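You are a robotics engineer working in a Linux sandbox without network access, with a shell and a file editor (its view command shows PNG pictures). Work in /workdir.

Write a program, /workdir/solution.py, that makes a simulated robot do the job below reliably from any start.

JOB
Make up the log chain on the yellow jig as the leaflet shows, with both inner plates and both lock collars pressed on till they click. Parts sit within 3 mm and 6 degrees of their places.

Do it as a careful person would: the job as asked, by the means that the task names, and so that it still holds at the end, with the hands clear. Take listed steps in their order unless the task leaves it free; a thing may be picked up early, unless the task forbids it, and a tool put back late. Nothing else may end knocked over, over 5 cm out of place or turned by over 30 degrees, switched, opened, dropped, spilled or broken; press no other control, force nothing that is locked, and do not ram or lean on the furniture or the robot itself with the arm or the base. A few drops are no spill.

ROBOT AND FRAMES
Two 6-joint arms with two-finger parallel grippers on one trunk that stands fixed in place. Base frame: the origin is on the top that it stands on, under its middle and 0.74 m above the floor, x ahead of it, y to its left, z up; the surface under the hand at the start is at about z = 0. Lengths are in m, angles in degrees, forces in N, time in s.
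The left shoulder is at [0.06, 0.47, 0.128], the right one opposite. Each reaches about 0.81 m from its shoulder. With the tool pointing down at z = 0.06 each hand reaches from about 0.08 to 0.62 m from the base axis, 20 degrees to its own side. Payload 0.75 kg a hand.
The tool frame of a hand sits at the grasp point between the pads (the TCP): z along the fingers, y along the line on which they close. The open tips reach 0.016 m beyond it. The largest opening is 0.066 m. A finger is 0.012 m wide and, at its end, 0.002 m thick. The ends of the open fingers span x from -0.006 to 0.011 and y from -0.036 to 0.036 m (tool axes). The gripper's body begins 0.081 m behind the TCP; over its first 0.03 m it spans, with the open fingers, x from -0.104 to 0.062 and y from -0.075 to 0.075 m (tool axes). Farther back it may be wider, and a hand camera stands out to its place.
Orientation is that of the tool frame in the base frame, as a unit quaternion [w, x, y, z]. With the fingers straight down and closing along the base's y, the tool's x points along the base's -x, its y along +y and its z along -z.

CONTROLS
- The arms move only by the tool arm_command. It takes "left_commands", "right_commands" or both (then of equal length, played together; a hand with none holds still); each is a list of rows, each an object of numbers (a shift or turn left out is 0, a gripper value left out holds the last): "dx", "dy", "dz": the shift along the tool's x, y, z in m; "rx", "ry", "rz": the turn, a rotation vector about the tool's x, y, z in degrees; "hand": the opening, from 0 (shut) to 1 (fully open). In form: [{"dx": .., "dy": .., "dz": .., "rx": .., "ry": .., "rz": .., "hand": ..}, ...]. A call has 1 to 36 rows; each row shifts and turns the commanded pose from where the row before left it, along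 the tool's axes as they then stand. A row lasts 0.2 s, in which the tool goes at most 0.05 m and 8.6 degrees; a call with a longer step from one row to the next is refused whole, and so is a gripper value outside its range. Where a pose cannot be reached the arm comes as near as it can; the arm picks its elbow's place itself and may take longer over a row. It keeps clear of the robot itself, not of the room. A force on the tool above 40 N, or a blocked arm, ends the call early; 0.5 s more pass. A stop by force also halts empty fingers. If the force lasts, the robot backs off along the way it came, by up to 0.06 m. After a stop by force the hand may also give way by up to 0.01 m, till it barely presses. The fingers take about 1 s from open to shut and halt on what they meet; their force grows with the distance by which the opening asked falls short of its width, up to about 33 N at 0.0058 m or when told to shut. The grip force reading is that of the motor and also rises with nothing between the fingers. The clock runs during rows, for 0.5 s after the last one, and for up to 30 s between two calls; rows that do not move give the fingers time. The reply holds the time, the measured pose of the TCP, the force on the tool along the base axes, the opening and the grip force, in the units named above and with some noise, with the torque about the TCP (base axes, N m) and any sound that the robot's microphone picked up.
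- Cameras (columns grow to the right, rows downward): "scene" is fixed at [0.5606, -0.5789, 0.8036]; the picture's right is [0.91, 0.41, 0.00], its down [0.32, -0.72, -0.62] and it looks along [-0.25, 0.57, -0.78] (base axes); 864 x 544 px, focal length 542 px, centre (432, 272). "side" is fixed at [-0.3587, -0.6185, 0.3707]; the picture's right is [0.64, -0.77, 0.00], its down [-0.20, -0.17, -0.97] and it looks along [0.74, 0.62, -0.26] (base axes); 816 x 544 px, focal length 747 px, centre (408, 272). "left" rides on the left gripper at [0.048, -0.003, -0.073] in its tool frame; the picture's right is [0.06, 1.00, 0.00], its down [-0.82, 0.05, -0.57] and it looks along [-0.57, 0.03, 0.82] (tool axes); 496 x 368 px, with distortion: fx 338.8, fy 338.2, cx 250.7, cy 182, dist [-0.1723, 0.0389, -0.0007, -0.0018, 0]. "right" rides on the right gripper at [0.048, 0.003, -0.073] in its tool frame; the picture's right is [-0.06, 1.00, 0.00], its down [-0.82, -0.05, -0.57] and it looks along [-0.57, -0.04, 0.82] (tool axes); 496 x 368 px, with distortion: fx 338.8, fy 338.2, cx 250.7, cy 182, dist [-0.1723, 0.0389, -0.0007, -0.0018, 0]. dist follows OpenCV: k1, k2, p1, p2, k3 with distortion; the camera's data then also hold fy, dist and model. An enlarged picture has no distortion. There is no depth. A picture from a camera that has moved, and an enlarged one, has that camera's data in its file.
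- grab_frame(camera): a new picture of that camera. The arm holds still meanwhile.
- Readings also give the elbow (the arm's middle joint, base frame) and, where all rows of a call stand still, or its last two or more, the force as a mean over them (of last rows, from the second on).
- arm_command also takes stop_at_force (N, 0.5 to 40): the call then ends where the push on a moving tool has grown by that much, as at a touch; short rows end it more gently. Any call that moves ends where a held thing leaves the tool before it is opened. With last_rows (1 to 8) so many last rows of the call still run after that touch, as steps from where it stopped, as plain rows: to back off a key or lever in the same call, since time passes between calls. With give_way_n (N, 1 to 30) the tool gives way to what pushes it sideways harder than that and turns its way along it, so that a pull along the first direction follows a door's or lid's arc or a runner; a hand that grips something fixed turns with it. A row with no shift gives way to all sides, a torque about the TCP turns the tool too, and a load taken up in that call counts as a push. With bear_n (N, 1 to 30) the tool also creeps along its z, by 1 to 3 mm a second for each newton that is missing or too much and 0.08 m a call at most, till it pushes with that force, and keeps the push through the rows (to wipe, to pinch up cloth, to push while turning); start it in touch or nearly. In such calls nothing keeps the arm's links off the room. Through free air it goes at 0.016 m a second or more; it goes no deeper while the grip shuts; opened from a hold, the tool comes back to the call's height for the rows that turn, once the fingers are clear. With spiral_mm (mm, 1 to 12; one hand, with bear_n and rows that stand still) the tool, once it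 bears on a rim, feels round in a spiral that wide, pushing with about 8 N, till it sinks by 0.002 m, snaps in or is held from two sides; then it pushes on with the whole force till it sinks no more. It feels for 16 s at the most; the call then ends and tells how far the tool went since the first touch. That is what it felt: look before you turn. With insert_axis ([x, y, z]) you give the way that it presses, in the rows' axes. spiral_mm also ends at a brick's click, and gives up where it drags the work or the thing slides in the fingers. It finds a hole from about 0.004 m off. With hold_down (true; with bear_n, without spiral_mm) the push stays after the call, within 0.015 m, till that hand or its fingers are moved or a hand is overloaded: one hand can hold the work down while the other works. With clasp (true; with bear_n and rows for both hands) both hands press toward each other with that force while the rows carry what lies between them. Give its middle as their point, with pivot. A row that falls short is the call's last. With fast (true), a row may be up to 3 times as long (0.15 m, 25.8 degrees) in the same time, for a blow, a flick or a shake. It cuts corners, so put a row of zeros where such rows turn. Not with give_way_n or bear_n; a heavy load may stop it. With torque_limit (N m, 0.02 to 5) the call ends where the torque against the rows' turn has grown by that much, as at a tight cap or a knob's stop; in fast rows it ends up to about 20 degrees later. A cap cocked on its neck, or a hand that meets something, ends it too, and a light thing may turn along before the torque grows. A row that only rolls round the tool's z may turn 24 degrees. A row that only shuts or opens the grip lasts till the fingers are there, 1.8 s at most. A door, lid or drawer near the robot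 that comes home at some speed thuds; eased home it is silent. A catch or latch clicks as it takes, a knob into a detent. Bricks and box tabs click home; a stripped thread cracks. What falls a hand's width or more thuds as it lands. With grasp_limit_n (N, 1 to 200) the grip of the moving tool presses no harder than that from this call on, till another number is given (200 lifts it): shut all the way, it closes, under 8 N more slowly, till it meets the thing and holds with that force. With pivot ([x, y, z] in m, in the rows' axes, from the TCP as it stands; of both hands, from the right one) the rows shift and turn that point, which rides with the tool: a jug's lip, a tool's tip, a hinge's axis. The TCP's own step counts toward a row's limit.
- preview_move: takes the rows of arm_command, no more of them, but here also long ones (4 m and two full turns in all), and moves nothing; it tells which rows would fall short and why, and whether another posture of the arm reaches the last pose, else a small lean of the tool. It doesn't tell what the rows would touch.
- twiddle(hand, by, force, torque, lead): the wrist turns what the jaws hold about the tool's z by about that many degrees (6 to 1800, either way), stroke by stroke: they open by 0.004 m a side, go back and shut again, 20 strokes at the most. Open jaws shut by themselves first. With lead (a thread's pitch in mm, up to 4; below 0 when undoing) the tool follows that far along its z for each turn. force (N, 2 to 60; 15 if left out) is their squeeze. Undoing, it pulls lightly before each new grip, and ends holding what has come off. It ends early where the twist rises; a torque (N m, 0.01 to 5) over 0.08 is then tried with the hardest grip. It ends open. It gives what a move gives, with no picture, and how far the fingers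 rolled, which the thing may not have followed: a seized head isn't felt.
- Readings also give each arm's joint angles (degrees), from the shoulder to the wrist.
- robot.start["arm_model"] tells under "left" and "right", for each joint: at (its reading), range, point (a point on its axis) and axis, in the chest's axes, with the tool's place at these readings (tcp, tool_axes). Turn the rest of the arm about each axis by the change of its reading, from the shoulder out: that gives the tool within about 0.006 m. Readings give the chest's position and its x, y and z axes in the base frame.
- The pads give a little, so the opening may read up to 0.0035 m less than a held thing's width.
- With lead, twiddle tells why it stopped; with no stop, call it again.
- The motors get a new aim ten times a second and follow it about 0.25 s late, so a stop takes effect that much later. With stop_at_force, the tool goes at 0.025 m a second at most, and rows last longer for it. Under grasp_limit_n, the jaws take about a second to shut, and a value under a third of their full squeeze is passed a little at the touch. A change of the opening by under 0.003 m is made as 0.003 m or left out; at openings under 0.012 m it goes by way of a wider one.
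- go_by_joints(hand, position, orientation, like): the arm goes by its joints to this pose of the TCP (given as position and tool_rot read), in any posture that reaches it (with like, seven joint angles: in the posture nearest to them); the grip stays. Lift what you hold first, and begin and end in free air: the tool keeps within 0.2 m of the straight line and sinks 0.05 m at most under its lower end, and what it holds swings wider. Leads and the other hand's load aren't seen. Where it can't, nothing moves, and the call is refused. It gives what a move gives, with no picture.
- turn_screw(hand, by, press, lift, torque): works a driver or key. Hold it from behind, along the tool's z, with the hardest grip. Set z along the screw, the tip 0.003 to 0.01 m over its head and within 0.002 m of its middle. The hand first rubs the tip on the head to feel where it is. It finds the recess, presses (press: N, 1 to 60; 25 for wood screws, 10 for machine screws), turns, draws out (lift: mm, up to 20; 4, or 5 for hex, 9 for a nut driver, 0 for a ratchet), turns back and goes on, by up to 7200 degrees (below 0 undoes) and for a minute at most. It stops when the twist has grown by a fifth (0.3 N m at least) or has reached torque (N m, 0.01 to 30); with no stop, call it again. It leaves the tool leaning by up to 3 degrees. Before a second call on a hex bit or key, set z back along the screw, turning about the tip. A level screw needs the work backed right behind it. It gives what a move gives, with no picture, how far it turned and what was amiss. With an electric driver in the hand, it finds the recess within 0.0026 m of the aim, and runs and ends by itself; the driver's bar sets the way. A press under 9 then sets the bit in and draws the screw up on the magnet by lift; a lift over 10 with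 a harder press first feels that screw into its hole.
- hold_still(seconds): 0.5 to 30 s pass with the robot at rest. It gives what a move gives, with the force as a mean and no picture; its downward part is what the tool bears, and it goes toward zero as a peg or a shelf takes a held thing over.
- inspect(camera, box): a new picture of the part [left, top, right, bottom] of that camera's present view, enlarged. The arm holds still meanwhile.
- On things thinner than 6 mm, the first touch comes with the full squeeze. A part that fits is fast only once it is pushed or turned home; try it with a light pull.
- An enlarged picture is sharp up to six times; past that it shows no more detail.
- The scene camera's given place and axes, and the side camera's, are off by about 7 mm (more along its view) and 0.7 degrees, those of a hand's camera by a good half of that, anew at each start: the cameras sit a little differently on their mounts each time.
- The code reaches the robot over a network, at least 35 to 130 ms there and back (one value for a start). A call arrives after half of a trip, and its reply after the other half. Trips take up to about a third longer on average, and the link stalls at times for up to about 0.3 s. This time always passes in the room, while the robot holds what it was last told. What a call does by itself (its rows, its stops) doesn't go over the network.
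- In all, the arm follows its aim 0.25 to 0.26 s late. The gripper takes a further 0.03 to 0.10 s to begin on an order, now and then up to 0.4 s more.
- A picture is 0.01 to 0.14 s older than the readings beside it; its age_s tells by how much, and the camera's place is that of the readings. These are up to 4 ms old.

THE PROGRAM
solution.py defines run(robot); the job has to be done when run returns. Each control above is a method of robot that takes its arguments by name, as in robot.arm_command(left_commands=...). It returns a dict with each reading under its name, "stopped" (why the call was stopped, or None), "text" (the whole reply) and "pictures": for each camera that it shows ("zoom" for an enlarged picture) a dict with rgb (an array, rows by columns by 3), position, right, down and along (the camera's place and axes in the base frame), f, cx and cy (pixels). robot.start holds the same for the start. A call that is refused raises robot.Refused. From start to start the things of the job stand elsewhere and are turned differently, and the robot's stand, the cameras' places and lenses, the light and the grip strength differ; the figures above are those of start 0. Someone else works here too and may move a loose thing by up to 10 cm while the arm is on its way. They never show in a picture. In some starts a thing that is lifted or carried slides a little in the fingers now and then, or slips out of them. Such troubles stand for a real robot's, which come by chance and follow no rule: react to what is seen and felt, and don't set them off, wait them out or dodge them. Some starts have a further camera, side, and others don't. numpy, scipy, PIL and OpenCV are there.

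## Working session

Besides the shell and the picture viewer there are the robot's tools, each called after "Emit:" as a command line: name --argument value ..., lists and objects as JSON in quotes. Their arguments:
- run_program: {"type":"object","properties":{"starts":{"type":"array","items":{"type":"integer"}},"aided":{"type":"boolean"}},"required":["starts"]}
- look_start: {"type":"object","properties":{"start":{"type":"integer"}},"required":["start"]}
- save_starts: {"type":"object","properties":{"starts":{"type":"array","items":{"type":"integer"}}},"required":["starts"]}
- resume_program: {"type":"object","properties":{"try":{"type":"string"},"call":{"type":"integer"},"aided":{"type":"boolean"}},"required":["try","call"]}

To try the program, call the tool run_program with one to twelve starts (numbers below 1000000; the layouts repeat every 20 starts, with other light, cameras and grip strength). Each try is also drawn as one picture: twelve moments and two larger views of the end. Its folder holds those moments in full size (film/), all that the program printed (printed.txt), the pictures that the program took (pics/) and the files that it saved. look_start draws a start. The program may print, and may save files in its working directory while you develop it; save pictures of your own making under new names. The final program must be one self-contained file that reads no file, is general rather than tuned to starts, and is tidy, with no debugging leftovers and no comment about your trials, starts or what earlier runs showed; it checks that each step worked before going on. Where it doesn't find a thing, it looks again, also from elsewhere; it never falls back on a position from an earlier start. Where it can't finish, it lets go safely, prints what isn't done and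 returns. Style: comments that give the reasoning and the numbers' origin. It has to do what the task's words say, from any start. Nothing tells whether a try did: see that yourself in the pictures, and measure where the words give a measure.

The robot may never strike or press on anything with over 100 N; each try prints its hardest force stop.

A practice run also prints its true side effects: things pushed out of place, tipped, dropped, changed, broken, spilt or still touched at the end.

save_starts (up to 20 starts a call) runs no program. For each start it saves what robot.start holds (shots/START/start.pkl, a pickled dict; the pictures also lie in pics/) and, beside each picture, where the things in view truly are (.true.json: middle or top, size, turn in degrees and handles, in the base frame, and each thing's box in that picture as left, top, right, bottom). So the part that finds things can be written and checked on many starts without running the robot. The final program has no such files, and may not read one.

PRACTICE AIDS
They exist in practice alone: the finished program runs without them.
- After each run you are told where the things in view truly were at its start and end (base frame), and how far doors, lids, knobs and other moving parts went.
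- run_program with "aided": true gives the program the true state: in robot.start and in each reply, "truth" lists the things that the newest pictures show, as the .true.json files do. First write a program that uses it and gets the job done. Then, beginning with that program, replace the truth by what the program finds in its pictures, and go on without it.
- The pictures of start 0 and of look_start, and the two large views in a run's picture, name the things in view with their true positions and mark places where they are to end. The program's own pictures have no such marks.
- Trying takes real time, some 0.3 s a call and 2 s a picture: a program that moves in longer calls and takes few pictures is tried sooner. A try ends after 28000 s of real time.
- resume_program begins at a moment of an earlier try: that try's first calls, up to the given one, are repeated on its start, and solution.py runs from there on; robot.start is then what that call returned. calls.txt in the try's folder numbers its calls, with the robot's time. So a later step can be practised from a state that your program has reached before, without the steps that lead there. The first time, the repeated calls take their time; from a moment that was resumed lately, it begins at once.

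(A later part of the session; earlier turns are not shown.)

```bash
cd /workdir; cat src/f_find.py src/g_bench.py
```

```text
class Thing(Body):
    """A part or fixture that pictures have shown."""

    def __init__(self, kind, at):
        super().__init__(kind.shape, at)
        self.kind = kind
        self.score, self.evidence = 0.0, 0.0     # of its best picture, and summed over all
        self.failed_grips, self.relays = [], 0

    @property
    def middle(self):
        return self.placed(self.kind.centre)

    def rating(self, view, scene):
        """From 0 to 1: how well a view bears it out, by edges and by tint."""
        support, visible = view.support(self, scene)
        return support * min(1, visible / 0.6) * min(1, self.tint_share([view], scene) / 0.5)

    def tint_share(self, views, scene):
        if not self.kind.tint:
            return 1.0
        tinted = []
        for view in views:
            face = self.placed(self.kind.face)
            seen = view.holds(view.project(face))
            for other in [*scene, *view.blinds]:
                seen &= other is self or ~other.hides(face, view.eye)
            tinted += list(view.tinted(view.colours(face), self.kind.tint)[seen])
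        return np.mean(tinted) if tinted else 0.0

    def align(self, view, scene):
        """Fit it to a view from a first guess that may be off by two steps of the search."""
        step = self.kind.step * view.f / np.linalg.norm(self.middle - view.eye)      # in pixels
        prior = sureness([4, 4, 3], [0.5, 0.5, 5]) if lean_of(self.pose) < DEG else sureness(4, 7)
        fit([view], scene, {self: prior}, [self], [reach for reach in (24, 12) if reach < 4 * step] + [7, 4, 3])

    def neighbours(self, scene):
        """The bodies that it touches, as far as pictures can tell."""
        points = self.placed(self.shape.cloud)
        return [other for other in scene if other is not self and other.distance(points, 3.5) < 3.5]

    def slide(self, eye, z):
        """Move it along the line of sight till its lowest point is so high."""
        ray = eye - self.middle
        self.pose = pose(ray / ray[2] * (z - lowest([self]))) @ self.pose

    def refit(self, view, scene):
        """Fit it closely and return how credible the result is. Distance is what one picture
        tells worst, so it is set on the table or a rail if it comes to lie near that height."""
        fit([view], scene, {self: sureness(3, 5)}, [self], (6, 4, 3))
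        free, credit = self.pose, view.support(self, scene)[0]
        # What leans, or lies above the table, needs something to rest on, unless it is on its side.
        credit -= 0.15 * (lean_of(free) < 75 * DEG and not self.neighbours(scene))
        height = min(RESTS[:2], key=lambda z: abs(z - free[2, 3]))
        if lean_of(free) < 15 * DEG and abs(height - free[2, 3]) < 5:
            # The top is what the picture has shown best, so that stays on its line of sight.
            top = self.kind.face.mean(axis=0)
            self.pose = levelled(free @ pose(top), height + top[2], view.eye) @ pose(-top)
            fit([view], scene, {self: level_sureness(2, 3)}, [self], (5, 3))
            # With fewer freedoms the fit catches fewer edges by chance.
            level = view.support(self, scene)[0] + 0.06 - 0.15 * bool(height and not self.neighbours(scene))
            if level > credit:
                return level
        self.pose = free
        if lowest([self]) < 4:
            self.slide(view.eye, 0)
        return credit

    def come_to_rest(self, view, scene):
        """Fit it closely. A flat part's tilt and height have false optima, so unless the first
        fit is good (true ones rate over 0.65) it is tried in all other stances too."""
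        best, found, starts = self.refit(view, scene), self.pose, []
        if best > 0.7:
            return
        sight = (view.eye - self.middle) / (view.eye - self.middle)[2]
        for z in (-10, -5, 5, 10):
            self.pose = pose(sight * z) @ found
            if lowest([self]) > -2:
                starts.append((1, self.pose))
        for stance in self.kind.stances(True, [heading(found[:3, 0]) / DEG]):
            middle = carry(stance, self.kind.centre)
            self.pose = pose(view.eye + sight * (middle[2] - view.eye[2]) - middle) @ stance
            if lowest([self]) < 1 or self.neighbours(scene):
                fit([view], scene, {self: sureness(3, 5)}, [self], (24, 10))
                starts.append((view.support(self, scene)[0], self.pose))
        for _, self.pose in sorted(starts, key=lambda start: -start[0])[:9]:
            if (credit := self.refit(view, scene)) > best + 0.04:
                best, found = credit, self.pose
        self.pose = found


def find_yellow_bar(view, yaws):
    """Where a level bar of the jig's size covers the most yellow, or None."""
    corner, step = np.array([0, -450.0]), 3
    image, seen = view.from_above(corner, (200, 300), JIG_TOP, step)
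    if not seen.any():
        return None
    yellow = np.log((image[..., :2].mean(axis=2) + 8) / (image[..., 2] + 8))
    # By this measure the jig is 0.3 to 0.5 yellower than the wood.
    yellow = (np.clip((yellow - np.median(yellow[seen]) - 0.17) / 0.1, -1, 1) * seen).astype(np.float32)
    best, found = 0.25, None
    for yaw in yaws:
        outline = carry(pose(rotation=Z * yaw), JIG.corners[:4])[:, 1::-1] / step + 50
        bar = cv2.fillConvexPoly(np.zeros((101, 101), np.float32), (outline * 16).astype(np.int32), 1, 8, 4)
        cover = cv2.filter2D(yellow, -1, bar, borderType=cv2.BORDER_CONSTANT) / bar.sum()
        if cover.max() > best:
            best, cell = cover.max(), np.unravel_index(cover.argmax(), cover.shape)
            found = pose([*(corner + step * np.array(cell)), 0], Z * yaw)
    return found


def find_jig(view, known=None):
    """The jig's pose as this view has it, and the fit's information; None if it isn't seen.
    Its y axis points away from the robot."""
    yaws = heading(known[:3, 0]) + np.arange(-9, 10, 3) * DEG if known is not None else np.arange(-180, 0, 3) * DEG
    rough = find_yellow_bar(view, yaws)
    best, found = 0.55, None
    # A camera that isn't calibrated yet may be 5 % nearer or farther than it reads.
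    for scale in (0, 0.05, -0.05) if rough is not None else ():
        jig = Body(JIG, pose((rough[:3, 3] - view.eye) * scale) @ rough)
        information = fit([view], [jig], {jig: sureness(20, 5)}, reaches=(20, 12, 6, 3))
        support, visible = view.support(jig, [])
        if support > best and visible > 0.35:
            best, found = support, (jig.pose, information)
        if best > 0.72:
            break
    return found


def find_fingers(view, starts):
    """The same for the fingers in their own hand's camera, trying from these shifts."""
    fingers = view.blinds.pop()
    assumed, best, found = fingers.pose, 0.55, None
    for shift in starts:
        fingers.pose = assumed @ pose(shift)
        information = fit([view], [fingers], {fingers: sureness(4, 0.5)}, reaches=(12, 6, 3))
        support = view.support(fingers, [])[0]
        if support > best:
            best, found = support, (fingers.pose, information)
    fingers.pose = found[0] if found else assumed
    view.blinds.append(fingers)
    return found


def find_fixtures(kind, views, area, jig, scene):
    """The fixtures of a kind, as all the views together show them. The rails and the stand are
    screwed down square to the jig; a leaflet faces the robot, give or take 6 degrees."""
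    yaws = range(84, 97, 2) if kind is LEAFLET else range(0, kind.period, 90)
    stances = [pose(rotation=Z * (heading(jig.pose[:3, 0]) + yaw * DEG)) for yaw in yaws]
    guesses = []
    for view in views:
        for at in Sweep(view, view.footprint(area, 120), kind.step, 1.6 * kind.shape.reach).candidates(kind, stances, 4, jig):
            if all(np.abs(at - guess.pose).max() > 4 for guess in guesses):
                guesses.append(Thing(kind, at))
    for guess in guesses:
        near = [view for view in views if view.support(guess, [])[1] > 0.15]
        fit(near, [guess], {guess: level_sureness(6, 2)}, reaches=(12, 7, 4, 3))
        total, weight = 0, 0.15
        for view in near:
            # Far from the jig the views disagree by a mm or two, so each may shift it a little.
            own = Body(kind.shape, guess.pose)
            fit([view], [own], {own: level_sureness(1.5, 0.4)}, reaches=(4, 3))
            support, visible = view.support(own, scene)
            visible *= min(1, 350 / np.linalg.norm(guess.middle - view.eye)) ** 3
            total, weight = total + support * visible, weight + visible
        guess.score = total / weight * guess.tint_share(near, scene) ** 2
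    found = []
    for guess in sorted(guesses, key=lambda guess: -guess.score):
        if guess.score > 0.33 and all(apart(guess.middle, other.middle) > 1.4 * kind.radius for other in found):
            found.append(guess)
    return found[:kind.count]


def find_parts(view, area, known, scene, close=False, fallen=None):
    """The parts that a view shows in an area, best first. Those known already need less
    proof; so does the kind that has fallen, which is also looked for in more stances."""
    sweeps = {step: Sweep(view, area, step, 26 * step) for step in {kind.step for kind in PARTS}}
    guesses = {Thing(part.kind, part.pose): 0.1 for part in known}
    for kind in PARTS:
        count = kind.count + (6 if kind is fallen else 2)
        for at in sweeps[kind.step].candidates(kind, kind.stances(kind is fallen), count, scene[0]):
            guesses[Thing(kind, at)] = 0.06 * (kind is fallen)
    view.claimed[:] = 0
    for body in scene:
        # A part that lies on the chain has many edges in common with those below it.
        view.claim(body, scene + known, 1 if body.shape in (kind.shape for kind in FIXTURES) else 0.15)
    for guess in guesses:
        guess.align(view, scene)
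        guess.score = guess.rating(view, scene)
    found = []
    for guess in sorted(guesses, key=lambda guess: -guess.score - guesses[guess]):
        if guess.score > 0.25:
            guess.score = guess.rating(view, scene + found)
        if close and guess.score + guesses[guess] > 0.4:
            guess.come_to_rest(view, scene + found + [part for part in known if apart(part.middle, guess.middle) > 20])
            guess.score = guess.rating(view, scene + found)
        # True parts mostly rate 0.6 to 0.9, chance fits under 0.47.
        if guess.score + guesses[guess] > 0.5:
            found.append(guess)
            view.claim(guess, scene + found)
    return found

class Bench:
    """The arms, and what their cameras and the fixed one have shown of the table."""

    PARKED = np.array([0, -5, 100, 0, 85, 0]) * DEG      # drawn in over the arm's own side
    # The calibration's views of the jig: the wrist's roll and the tool's lean. Together
    # they swing each joint far enough to tell its offset from the others'.
    TOUR = ((-60, (0, 0)), (-100, (-16, 0)), (-140, (0, 15)), (-60, (16, 0)), (-20, (0, -15)),
            (40, (-16, 0)), (90, (16, 0)), (140, (0, -15)), (120, (0, 15)))

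    def __init__(self, robot):
        self.robot = robot
        self.arms = [Arm(robot, side) for side in ("left", "right")]
        self.jig, self.fixtures = None, []
        self.loose, self.chain = [], []          # parts that lie about, and parts in their places
        self.area = np.array([[10, -480], [600, 480]], float)    # of the table, as far as the arms reach
        self.scene = View(robot.start["pictures"]["scene"], camera_pose(robot.start["pictures"]["scene"]))
        # Until the table has been surveyed, anything may stand on it up to 120 mm, and more far out.
        self.unknown = [Body(Shape().solid(np.vstack([raised(rectangle(-100, 900, -900, 900), z) for z in (0, 120)])), pose()),
                        Body(Shape().solid(np.vstack([raised(rectangle(x, 900, -900, 900), z)
                                                      for x, z in ((430, 0), (620, 270))])), pose())]

    def standing(self):
        """What stays where it is."""
        return [self.jig, *self.fixtures, *self.chain]

    def parts(self, kind):
        return [part for part in self.loose if part.kind is kind]

    def missing(self, kind):
        placed = self.chain + [arm.held for arm in self.arms if arm.held]
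        return kind.count - sum(part.kind is kind for part in self.loose + placed)

    def room(self, but=()):
        """Everything on the table, with the robot's own pole and feet."""
        feet = np.array([carry(arm.foot, arm.linkage.shoulder) for arm in self.arms])
        pole = feet.mean(axis=0) * (1, 1, 0) - X * self.arms[0].linkage.shoulder[0]
        own = [column(*pole[:2], 55, 700), *(column(x, y, *size) for x, y, _ in feet for size in ((75, 150), (105, 12)))]
        return Room([body for body in own + self.unknown + self.standing() + self.loose if body and body not in but])

    # ---- getting about

    def park(self, arm):
        if not arm.parked:
            arm.travel(self.PARKED, self.room(), OPENING)
            arm.parked = True

    def go(self, arm, q, gap=None):
        """Only one arm is out at a time."""
        for other in self.arms:
            if other is not arm:
                self.park(other)
        # Loose parts may have been moved, so the way leads over the tallest of them.
        arm.travel(q, self.room(), gap, max((part.shape.corners[:, 2].max() for part in self.loose), default=12) + 8)

    def visit(self, arm, point, distance, sight, cost):
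        """Go to the cheapest free place from which the arm's camera sees a point; say whether there is one."""
        room = self.room()
        stations = ((q, arm.bodies(q, OPENING)) for q, _ in sorted(arm.stations(point, distance, sight), key=lambda station: cost(*station)))
        for q in itertools.islice((q for q, bodies in stations if lowest(bodies) > 30 and room.clearance(bodies) > 15), 3):
            with contextlib.suppress(Blocked):
                self.go(arm, q, OPENING)
                return True
        return False

    def outlooks(self, arm):
        """Points that wide views are centred on to cover all that the arm reaches."""
        fan = [(450, angle) for angle in (-68, -45, -22, 2)] + [(270, angle) for angle in (0, -35, -70)]
        return [arm.linkage.shoulder * (1, 1, 0) + turn(Z * arm.outward * angle * DEG) @ X * radius for radius, angle in fan]

    def wide_view(self, arm, point, roll=0, distance=330):
        if self.visit(arm, point, distance, 32, lambda q, lean: abs(q[5] / DEG - roll) + 2 * math.hypot(*lean)):
            return arm.look()

    def scene_view(self, points=None):
        """The fixed camera's picture, enlarged to take in these points; None if they are out of its view."""
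        pixels = self.scene.project(points) if points is not None else np.array([(0, 0), self.scene.size])
        box = np.clip([pixels.min(axis=0), pixels.max(axis=0)], 0, self.scene.size).astype(int)
        if (box[1] - box[0]).min() > 50:
            picture = self.robot.inspect(camera="scene", box=box.ravel().tolist())["pictures"]["zoom"]
            return View(picture, self.scene.pose, self.scene.table)

    def tiles(self):
        """The table in eight areas, each of which the fixed camera enlarges about twice."""
        xs, ys = np.linspace(*self.area[:, 0], 3), np.linspace(*self.area[:, 1], 5)
        return [np.array([[x0, y0], [x1, y1]]) for x0, x1 in zip(xs, xs[1:]) for y0, y1 in zip(ys, ys[1:])]

    def scan(self, tile, fallen=None):
        view = self.scene_view(np.vstack([raised(rectangle(*(tile + [[-30], [30]]).T.ravel()), z) for z in (0, 50)]))
        if view:
            self.examine(view, tile, fallen=fallen)

    # ---- the first look round

    def survey(self):
        for arm in self.arms:
            arm.regain_aim()
            arm.glide([arm.q, np.r_[arm.q[0], self.PARKED[1:5], arm.q[5] / 2], self.PARKED], OPENING)
            arm.parked = True
        self.locate_jig()
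        views = []
        for arm in self.arms:
            self.calibrate(arm)
            views += filter(None, (self.wide_view(arm, point) for point in self.outlooks(arm)))
            self.park(arm)
        for kind in FIXTURES:
            for fixture in find_fixtures(kind, views, self.area + [[0, -300], [0, 300]], self.jig, self.standing()):
                self.fixtures.append(fixture)
                for view in views:
                    view.claim(fixture, self.standing())
        # Another job's washers and collars lie from 480 mm to the right of the jig on.
        self.area[0, 1] = max(self.area[0, 1], self.jig.pose[1, 3] - 440)
        for tile in self.tiles():
            self.scan(tile)
        for view in views:
            self.examine(view, view.footprint(self.area))
        self.unknown = []

    def locate_jig(self):
        """The jig anchors all poses, as the fixed camera sees it or, failing that, a hand's."""
        whole = self.scene_view()
        self.scene.table = whole.table_colour(self.area)
        rough = find_yellow_bar(whole, np.arange(-180, 0, 3) * DEG)
        view = rough is not None and self.scene_view(carry(rough, JIG.corners[:8] * (1.3, 3, 1)))
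        if view and (found := find_jig(view)):
            self.jig = Body(JIG, levelled(found[0], 0, view.eye))
            fit([view], [self.jig], {view: sureness([7, 7, 12], 0.7), self.jig: level_sureness(50, 10)}, reaches=(10, 5, 3))
            self.scene.pose = view.pose
            return
        for arm in self.arms:
            for point in self.outlooks(arm):
                if (view := self.wide_view(arm, point)) and (found := find_jig(view)):
                    self.jig = Body(JIG, levelled(found[0], 0))
                    return
        raise Setback("the jig is not to be seen")

    def calibrate(self, arm):
        """Learn the arm's errors from views of its fingers and of the jig."""
        point = self.jig.pose[:3, 3] + (0, 20 * arm.outward, JIG_TOP)
        for roll, wanted in self.TOUR * 2:
            jigs = sum(jig is not None for _, jig, *_ in arm.sightings)
            if jigs == len(self.TOUR):
                break
            if not self.visit(arm, point, 260, 19, lambda q, lean: abs(q[5] / DEG - roll * arm.outward) + 2 * math.dist(lean, wanted)):
                continue
            view = arm.look(self.jig.placed(JIG.corners[:8] * (1.1, 1.5, 1)) if jigs > 1 else None)
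            if arm.table is None:
                arm.table = view.table_colour(self.area)
            # At first the camera may sit 5 mm from where it is said to.
            starts = itertools.product((-5, 0, 5), (-4, 0, 4), (0,)) if jigs == len(arm.sightings) else [(0, 0, 0)]
            if found := find_fingers(view, starts):
                arm.learn(view, *found)
            view.pose, view.blinds[0].pose = arm.tool() @ arm.mount, arm.tool()
            if found := find_jig(view, self.jig.pose):
                arm.learn(view, *found, self.jig)
        if jigs < 4:
            raise Setback(f"the {arm.side} hand's camera doesn't make out the jig")

    # ---- keeping track of the loose parts

    def examine(self, view, area, target=None, fallen=None):
        """Bring the list of loose parts up to date with a view. A close one, of a target, overrules all before it."""
        scene, close = self.standing(), target is not None
        visible = {part: view.support(part, scene + self.loose)[1] for part in self.loose}
        known = [part for part in self.loose if visible[part] > 0.3]
        found = find_parts(view, area, known, scene, close, fallen)
        if close and not any(new.kind is target.kind and apart(new.middle, target.middle) < 20 for new in found):
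            found = find_parts(view, area, known, scene, close, target.kind)
        for new in found:
            twins = [part for part in visible if part.kind is new.kind and apart(part.middle, new.middle) < 20]
            part = min(twins, key=lambda part: apart(part.middle, new.middle), default=new)
            if part is new:
                self.loose.append(new)
            elif close or new.score > part.score:
                part.pose, part.score = new.pose, new.score + close
            part.evidence += new.score - 0.4 + close
            visible.pop(part, None)
        # Absence tells only in a hand's camera; in the fixed one an arm may be in the way.
        for part in visible if view.blinds else ():
            if visible[part] > 0.7:
                part.evidence = min(part.evidence - 0.2, -1 if close else math.inf)
        self.loose = sorted((part for part in self.loose if part.evidence > 0), key=lambda part: -part.evidence)
        for kind in PARTS:
            while self.missing(kind) < 0:
                self.loose.remove(self.parts(kind)[-1])

    def close_view(self, arm, point, reach, q):
        """A picture of the square round a point, taken from near the joint angles q."""
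        def cost(other, lean):
            # From straight above a picture shows no flanks, and so tells little of height and tilt.
            steep = apart((arm.tool(other) @ arm.mount)[:3, 3], point) < 40
            return np.abs(other - q).sum() / DEG + math.hypot(*lean) + 80 * steep

        if not self.visit(arm, point, 190, 28, cost):
            raise Setback("there is no place to look from")
        return arm.look(box_round(point, reach))

    def look_closely(self, part, arm=None, q=None):
        """See a part and its neighbours, if possible from near where the joint angles q would grip it."""
        arm = arm or min(self.arms, key=lambda arm: strain(arm, part.middle))
        view = self.close_view(arm, part.middle, part.kind.radius + 40, arm.q if q is None else q)
        for fixture in self.fixtures:
            if fixture.distance([part.middle], 80) < 80:
                fit([view], self.standing(), {fixture: level_sureness(1.5, 0.3)}, [fixture], (10, 5))
        part.score = min(part.score, 0.99)
        self.examine(view, box_round(part.middle, part.kind.radius + 40)[[0, 3], :2], part)
        if part in self.loose and part.score < 1:
            self.loose.remove(part)
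        if part not in self.loose:
            raise Setback("it isn't where it was")

    def search(self, kind, near):
        """Look for a missing part: where it was last, then with the fixed camera, then everywhere."""
        def look(arm, point, roll, distance=330):
            if view := self.wide_view(arm, point, roll, distance):
                self.examine(view, view.footprint(self.area), fallen=kind)

        def scan(tile):
            for arm in self.arms:
                self.park(arm)
            self.scan(tile, kind)

        arms = sorted(self.arms, key=lambda arm: apart(arm.linkage.shoulder, near))
        near = near * (1, 1, 0)
        looks = [(look, arms[0], near, roll, 260) for roll in (0, 90, -90)]
        looks += [(scan, tile) for tile in sorted(self.tiles(), key=lambda tile: apart(tile.mean(axis=0), near))]
        looks += [(look, arm, point, roll) for roll in (60, -60) for arm in arms
                  for point in sorted(self.outlooks(arm), key=lambda point: apart(point, near))]
        missing, refuted = self.missing(kind), []
        for action, *where in looks:
            known = self.parts(kind)
            action(*where)
            # Among so many stances some fit by chance, so each find has to bear a close look.
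            while suspects := [part for part in self.parts(kind) if part not in known]:
                known.append(part := suspects[0])
                if all(apart(part.middle, place) > 15 for place in refuted):
                    with contextlib.suppress(Setback):
                        self.look_closely(part)
                        continue
                refuted.append(part.middle)
                self.loose = [other for other in self.loose if other is not part]
            if self.missing(kind) < missing:
                return
        raise Lost(f"no {kind.name} is to be seen")
```

```bash
cd /workdir; cat src/h_plan.py
```

```text
class Slot:
    """A part's place in the chain. `seat` gives its pose from the parts below as they now lie.
    It comes straight down from the height `entry` and has to pass over a rim at each of
    `rims`, being at most `play` off; `lead` is the hole that meets its rim first, if one does.
    At the height `floor` the fingertips land. Once there, a picture should show it no more than
    `aside` off and `aslant` tilted: about twice what pictures make of parts that are home."""

    def __init__(self, kind, seat, entry, rims, play, floor=0.0, lead=None, pressed=False, aside=2.5, aslant=6 * DEG):
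        self.kind, self.seat, self.entry, self.rims = kind, seat, entry, rims
        self.play, self.floor, self.lead, self.pressed = play, floor, lead, pressed
        self.aside, self.aslant = aside, aslant
        self.unpressed, self.failed_presses = None, []     # the part while it waits for its click


def leaflet_steps(bench):
    """The slots of each step in turn, made once the step before is done."""
    def on(body, x, z):
        return lambda: levelled(body.pose @ pose(X * x), z)

    def between_pin_and_peg(side):
        def seat():
            pin, peg = pin_link.placed(X * side * HALF_PITCH), bench.jig.placed(X * side * 3 * HALF_PITCH)
            return levelled(pose((pin + peg) / 2, Z * heading(side * (peg - pin))), PAD_TOP)
        return seat

    pins, bushes = JIG_TOP + PIN_TOP, PAD_TOP + BUSH_TOP
    yield [Slot(PIN_LINK, on(bench.jig, 0, JIG_TOP), PAD_TOP, [PAD_TOP], 1.3, RIB_TOP, aslant=1.2 * DEG)]
    pin_link = bench.chain[0]
    yield [Slot(BUSH_LINK, between_pin_and_peg(side), pins, [pins, PEG_TOP], 2.0, PAD_TOP, -side * HALF_PITCH * X)
           for side in (-1, 1)]
    bush_links = bench.chain[1:3]
    yield [Slot(ROLLER, on(link, x, PAD_TOP + PLATE), pins, [bushes], 2.4) for link in bush_links for x in ENDS]
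    yield [Slot(INNER_PLATE, on(link, 0, bushes - PLATE), pins, [bushes], 1.1, pressed=True, aside=1.5) for link in bush_links]
    yield [Slot(SHIM, on(pin_link, x, bushes), pins, [pins], 2.5, bushes) for x in ENDS]
    # The spur lies along its plate's y, and the chain's y points away from the robot.
    yield [Slot(SPUR_PLATE, on(pin_link, 0, bushes + SHIM_TOP), pins, [pins], 1.9)]
    yield [Slot(COLLAR, on(pin_link, x, bushes + SHIM_TOP + PLATE), pins, [pins], 2.5, pressed=True) for x in ENDS]


# Plans are ranked by a cost; 1 is about as bad as the tool leaning 20 degrees.
Grip = namedtuple("Grip", "cost arm part hold tool gap")
Placing = namedtuple("Placing", "cost slot spin")
Spot = namedtuple("Spot", "cost tool")
RELAY = 3.5                              # the cost of laying a part down to take it anew
STEEPEST = 33 * DEG                      # beyond this lean the gripper's body nears the table
RELEASE = 7                              # mm by which the fingers open to let go
CATCH = 1.0                              # mm above its seat at which a push fit holds a part till it clicks
PRESSING_GAP = 14                        # the fingertips stand on a collar's face, on either side of its pin


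def posture_cost(arm, tool, rise):
    """What speaks against the arm holding this pose and coming down to it from so much higher."""
    if -tool[2, 2] < math.cos(STEEPEST):
        return math.inf
    low = arm.joints(tool)
    high = None if low is None else arm.joints(lifted(tool, rise))
    if high is None or abs(high[5] - low[5]) > 1:
        return math.inf
    stretch = max(0, 46 * DEG - min(low[2], high[2])) / (14 * DEG)
    return (lean_of(tool) / (20 * DEG)) ** 2 + stretch ** 2 + 0.03 * low[5] ** 2 + 0.1 * abs(low[3])


def crowding_cost(room, tool, gap, floor, heights=(0,)):
    """The fingers come within about 1 mm of where they are sent; 6 mm of room is plenty."""
    clearance = min(room.clearance(hand_at(lifted(tool, height), gap), 6, floor) for height in heights)
    return (6 - clearance) ** 2 / 8 if clearance > 0.8 else math.inf


def tried_before(tool, failures):
    """How many of these poses lie within 8 mm and 20 degrees of one."""
    return sum(np.abs(six(inverse(failed) @ tool) / np.repeat((8, 20 * DEG), 3)).max() < 1 for failed in failures)


def grip_pose(part, hold, yaw, tilt, offset, depth):
    """The tool's pose for a hold: turned and tilted against the part, shifted along its
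    side, and with the fingertips so deep under its top, as far as the table lets them."""
    rotation = turn(Z * yaw * DEG) @ DOWN @ turn(Y * tilt * DEG)
    # Tilted fingertips reach the deepest with one corner, so that is brought nearer the
    # middle. Coming more from the side than from the top, they have to reach past it.
    aim = PINCH + X * (offset + np.clip(tilt / 12, -1, 1) * -2.5) - Z * max(0, abs(tilt) - 30) / 6
    tool = pose(hold.top, rotation) @ pose(-aim)
    tool = part.pose @ lifted(tool, hold.top[2] - depth - fingertip_height(tool, hold.width))
    return lifted(tool, max(0, -fingertip_height(tool, hold.width)))


def grip_choices(kind):
    """Ways to take a part, as arguments for grip_pose with the room left at each side, and their cost."""
    for hold in kind.holds:
        thin = hold.height < 6
        # Thin parts are held best with the tips below their underside; thick ones must be able to stand free.
        depths = {hold.height + 3: 0, hold.height: 0.3} if thin else {min(12, hold.height - 3): 0}
        for yaw, tilt, offset, depth, margin in itertools.product(
                range(0, 360, 15 if hold.is_round else 180), (0, -10, 10, -20, 20, -30, 30, -45, 45, -60, 60, -73, 73),
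                (0, -4, 4) if hold.is_round else (0,), depths, (5, 2.5)):
            cost = hold.cost + min(3, (tilt / (18 if thin else 30)) ** 2) + 0.3 * abs(offset) + depths[depth] + (margin < 5)
            # Held at over 60 degrees, a part can only just be set down on the right side of its tipping point.
            cost += 3 * (abs(tilt) > 60)
            # A part whose weight hangs beside the line between the fingertips swings round it.
            cost += abs(hold.top @ turn(Z * yaw * DEG)[:, 0]) / 11
            yield cost, hold, (yaw, tilt, offset, depth), margin


def best_placing(arm, in_hand, hold, slots, room):
    """The best slot, and turn in it, for a part that lies so in this hand; None if there is none."""
    options = []
    for slot in slots:
        seat = slot.seat()
        for spin in slot.kind.turns():
            tool = seat @ spin @ inverse(in_hand)
            cost = posture_cost(arm, tool, slot.entry + 5 + RUN_UP - seat[2, 3])
            if slot.lead is not None:
                # A touch far from the fingertips tips the part in them, most easily round the line between them.
                lever = carry(inverse(tool) @ seat, slot.lead) - carry(in_hand, hold.top)
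                cost += math.hypot(lever[0] / 14, lever[1] / 30)
            options.append((cost, slot, spin, tool))
    best = Placing(math.inf, None, None)
    for cost, slot, spin, tool in sorted(options, key=lambda option: option[0]):
        if cost >= best.cost:
            break
        tips = fingertip_height(tool, hold.width)
        drop = max(0, slot.floor - tips)
        cost += (drop / 4) ** 2 + crowding_cost(room, lifted(tool, drop), hold.width + RELEASE, tips + drop)
        if cost < best.cost:
            best = Placing(cost, slot, spin)
    return best if best.slot else None


def best_grip(bench, arms, parts, slots, relay=RELAY, limit=20, but=()):
    """The cheapest way for one of the arms to take one of the parts, counting what it
    then costs to bring it into one of the slots; None if there is none under the limit."""
    rooms = {part: bench.room([part, *but]) for part in parts}
    pairs = [(arm, part) for arm in arms for part in parts if apart(part.middle, arm.linkage.shoulder) < 720]
    best, onward = Grip(limit, *[None] * 5), {}
    for choice_cost, hold, how, margin in sorted(grip_choices(parts[0].kind), key=lambda choice: choice[0]):
        if choice_cost >= best.cost:
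            break
        for arm, part in pairs:
            tool, gap = grip_pose(part, hold, *how), hold.width + 2 * margin
            cost = choice_cost + posture_cost(arm, tool, 20 + RUN_UP)
            cost += 2 * tried_before(tool, part.failed_grips)
            if cost >= best.cost:
                continue
            in_hand = inverse(tool) @ part.pose
            key = (arm, part, hold, *in_hand[:3, 0 if part.kind.period else 2:].round(1).ravel())
            if key not in onward:
                placing = best_placing(arm, in_hand, hold, slots, rooms[part])
                onward[key] = min(placing.cost if placing else math.inf, relay + part.relays)
            cost += onward[key]
            if cost < best.cost:
                cost += crowding_cost(rooms[part], tool, gap, fingertip_height(tool, hold.width), (0, 10))
            if cost < best.cost:
                best = Grip(cost, arm, part, hold, tool, gap)
    return best if best.arm else None


def best_press(bench, slot):
    """The arm, and its tool's pose, that best set both fingertips on the part in a slot."""
    part, room = slot.unpressed, bench.room(bench.chain)
    top = Hold(Z * part.shape.corners[:, 2].max(), PRESSING_GAP, 0)
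    seated, options = Body(part.shape, slot.seat()), []
    for arm, yaw, tilt in itertools.product(bench.arms, range(0, 360, 15), (0, -10, 10, -20, 20)):
        tool = grip_pose(seated, top, yaw, tilt, 0, -CATCH)
        cost = posture_cost(arm, tool, 30 + RUN_UP) + 2 * tried_before(tool, slot.failed_presses)
        if cost < math.inf:
            options.append((cost + crowding_cost(room, tool, PRESSING_GAP, 0), arm, tool))
    cost, arm, tool = min(options, key=lambda option: option[0], default=(math.inf, None, None))
    if cost == math.inf:
        raise Setback("no hand can get at it to press")
    return arm, tool


def strain(arm, point):
    """A rough cost of working at a point: an upright tool reaches 560 mm, and the waist has its limit."""
    way = point - arm.linkage.shoulder
    return (max(0, math.hypot(*way[:2]) - 520) / 40) ** 2 + max(0, -arm.outward * heading(way) - 70 * DEG) / (3 * DEG)


def laying_poses(arm, place):
    """Tool poses that lay the held part over a place, as level as the tool's lean allows, and their cost."""
    part = arm.held
    for yaw in range(0, 360, 20):
        level = pose(rotation=Z * yaw * DEG) @ inverse(arm.in_hand)
        lean = math.acos(np.clip(-level[2, 2], -1, 1))
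        for rest in {max(0, lean - most * DEG) for most in (15, 31)}:
            tool = pose(rotation=unit(np.cross(Z, level[:3, 2])) * rest) @ level
            bodies = [Body(part.shape, tool @ arm.in_hand), hand_at(tool, arm.gap)[0]]
            tool = pose(place - bodies[0].placed(part.kind.centre) * (1, 1, 0) - Z * lowest(bodies)) @ tool
            yield posture_cost(arm, tool, 40) + (rest / (20 * DEG)) ** 2, tool


def best_spot(bench, arm, slots, shun=()):
    """Where to lay the held part down so that it can be brought into one of the
    slots from there or, without slots, just out of the way of the parts to shun."""
    room, part, here = bench.room(), arm.held, arm.tool()[:3, 3]
    takers = {taker: min(strain(taker, slot.seat()[:3, 3]) for slot in slots) for taker in bench.arms} if slots else {arm: 0}
    places = [np.array([x, y, 0.0]) for x in np.arange(120, 520, 12) for y in np.arange(-300, 400, 20)]
    guesses = [strain(arm, place) + min(strain(taker, place) + takers[taker] for taker in takers) + apart(place, here) / 400
               for place in places]
    best, tried = Spot(math.inf, None), 0
    for i in np.argsort(guesses):
        place = places[i]
        if tried >= 8 and best.tool is not None or tried > 60:
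            break
        if np.linalg.norm(room.cloud[:, :2] - place[:2], axis=1).min() < 27 or any(apart(place, other.middle) < 120 for other in shun):
            continue
        for cost, tool in sorted(laying_poses(arm, place), key=lambda option: option[0]):
            laid = Thing(part.kind, levelled(tool @ arm.in_hand, 0))
            if cost < best.cost and room.clearance([laid], 11) >= 11:
                cost += crowding_cost(room, tool, arm.gap + RELEASE + 3, 0) + apart(place, here) / 400
                if cost < best.cost:
                    tried += 1
                    if slots:
                        grip = best_grip(bench, bench.arms, [laid], slots, relay=8, limit=min(12, best.cost - cost))
                        cost += grip.cost if grip else math.inf
                    best = min(best, Spot(cost, tool), key=lambda spot: spot.cost)
                    break
    if best.tool is None:
        raise Setback("there is no free spot on the table")
    return best.tool
```

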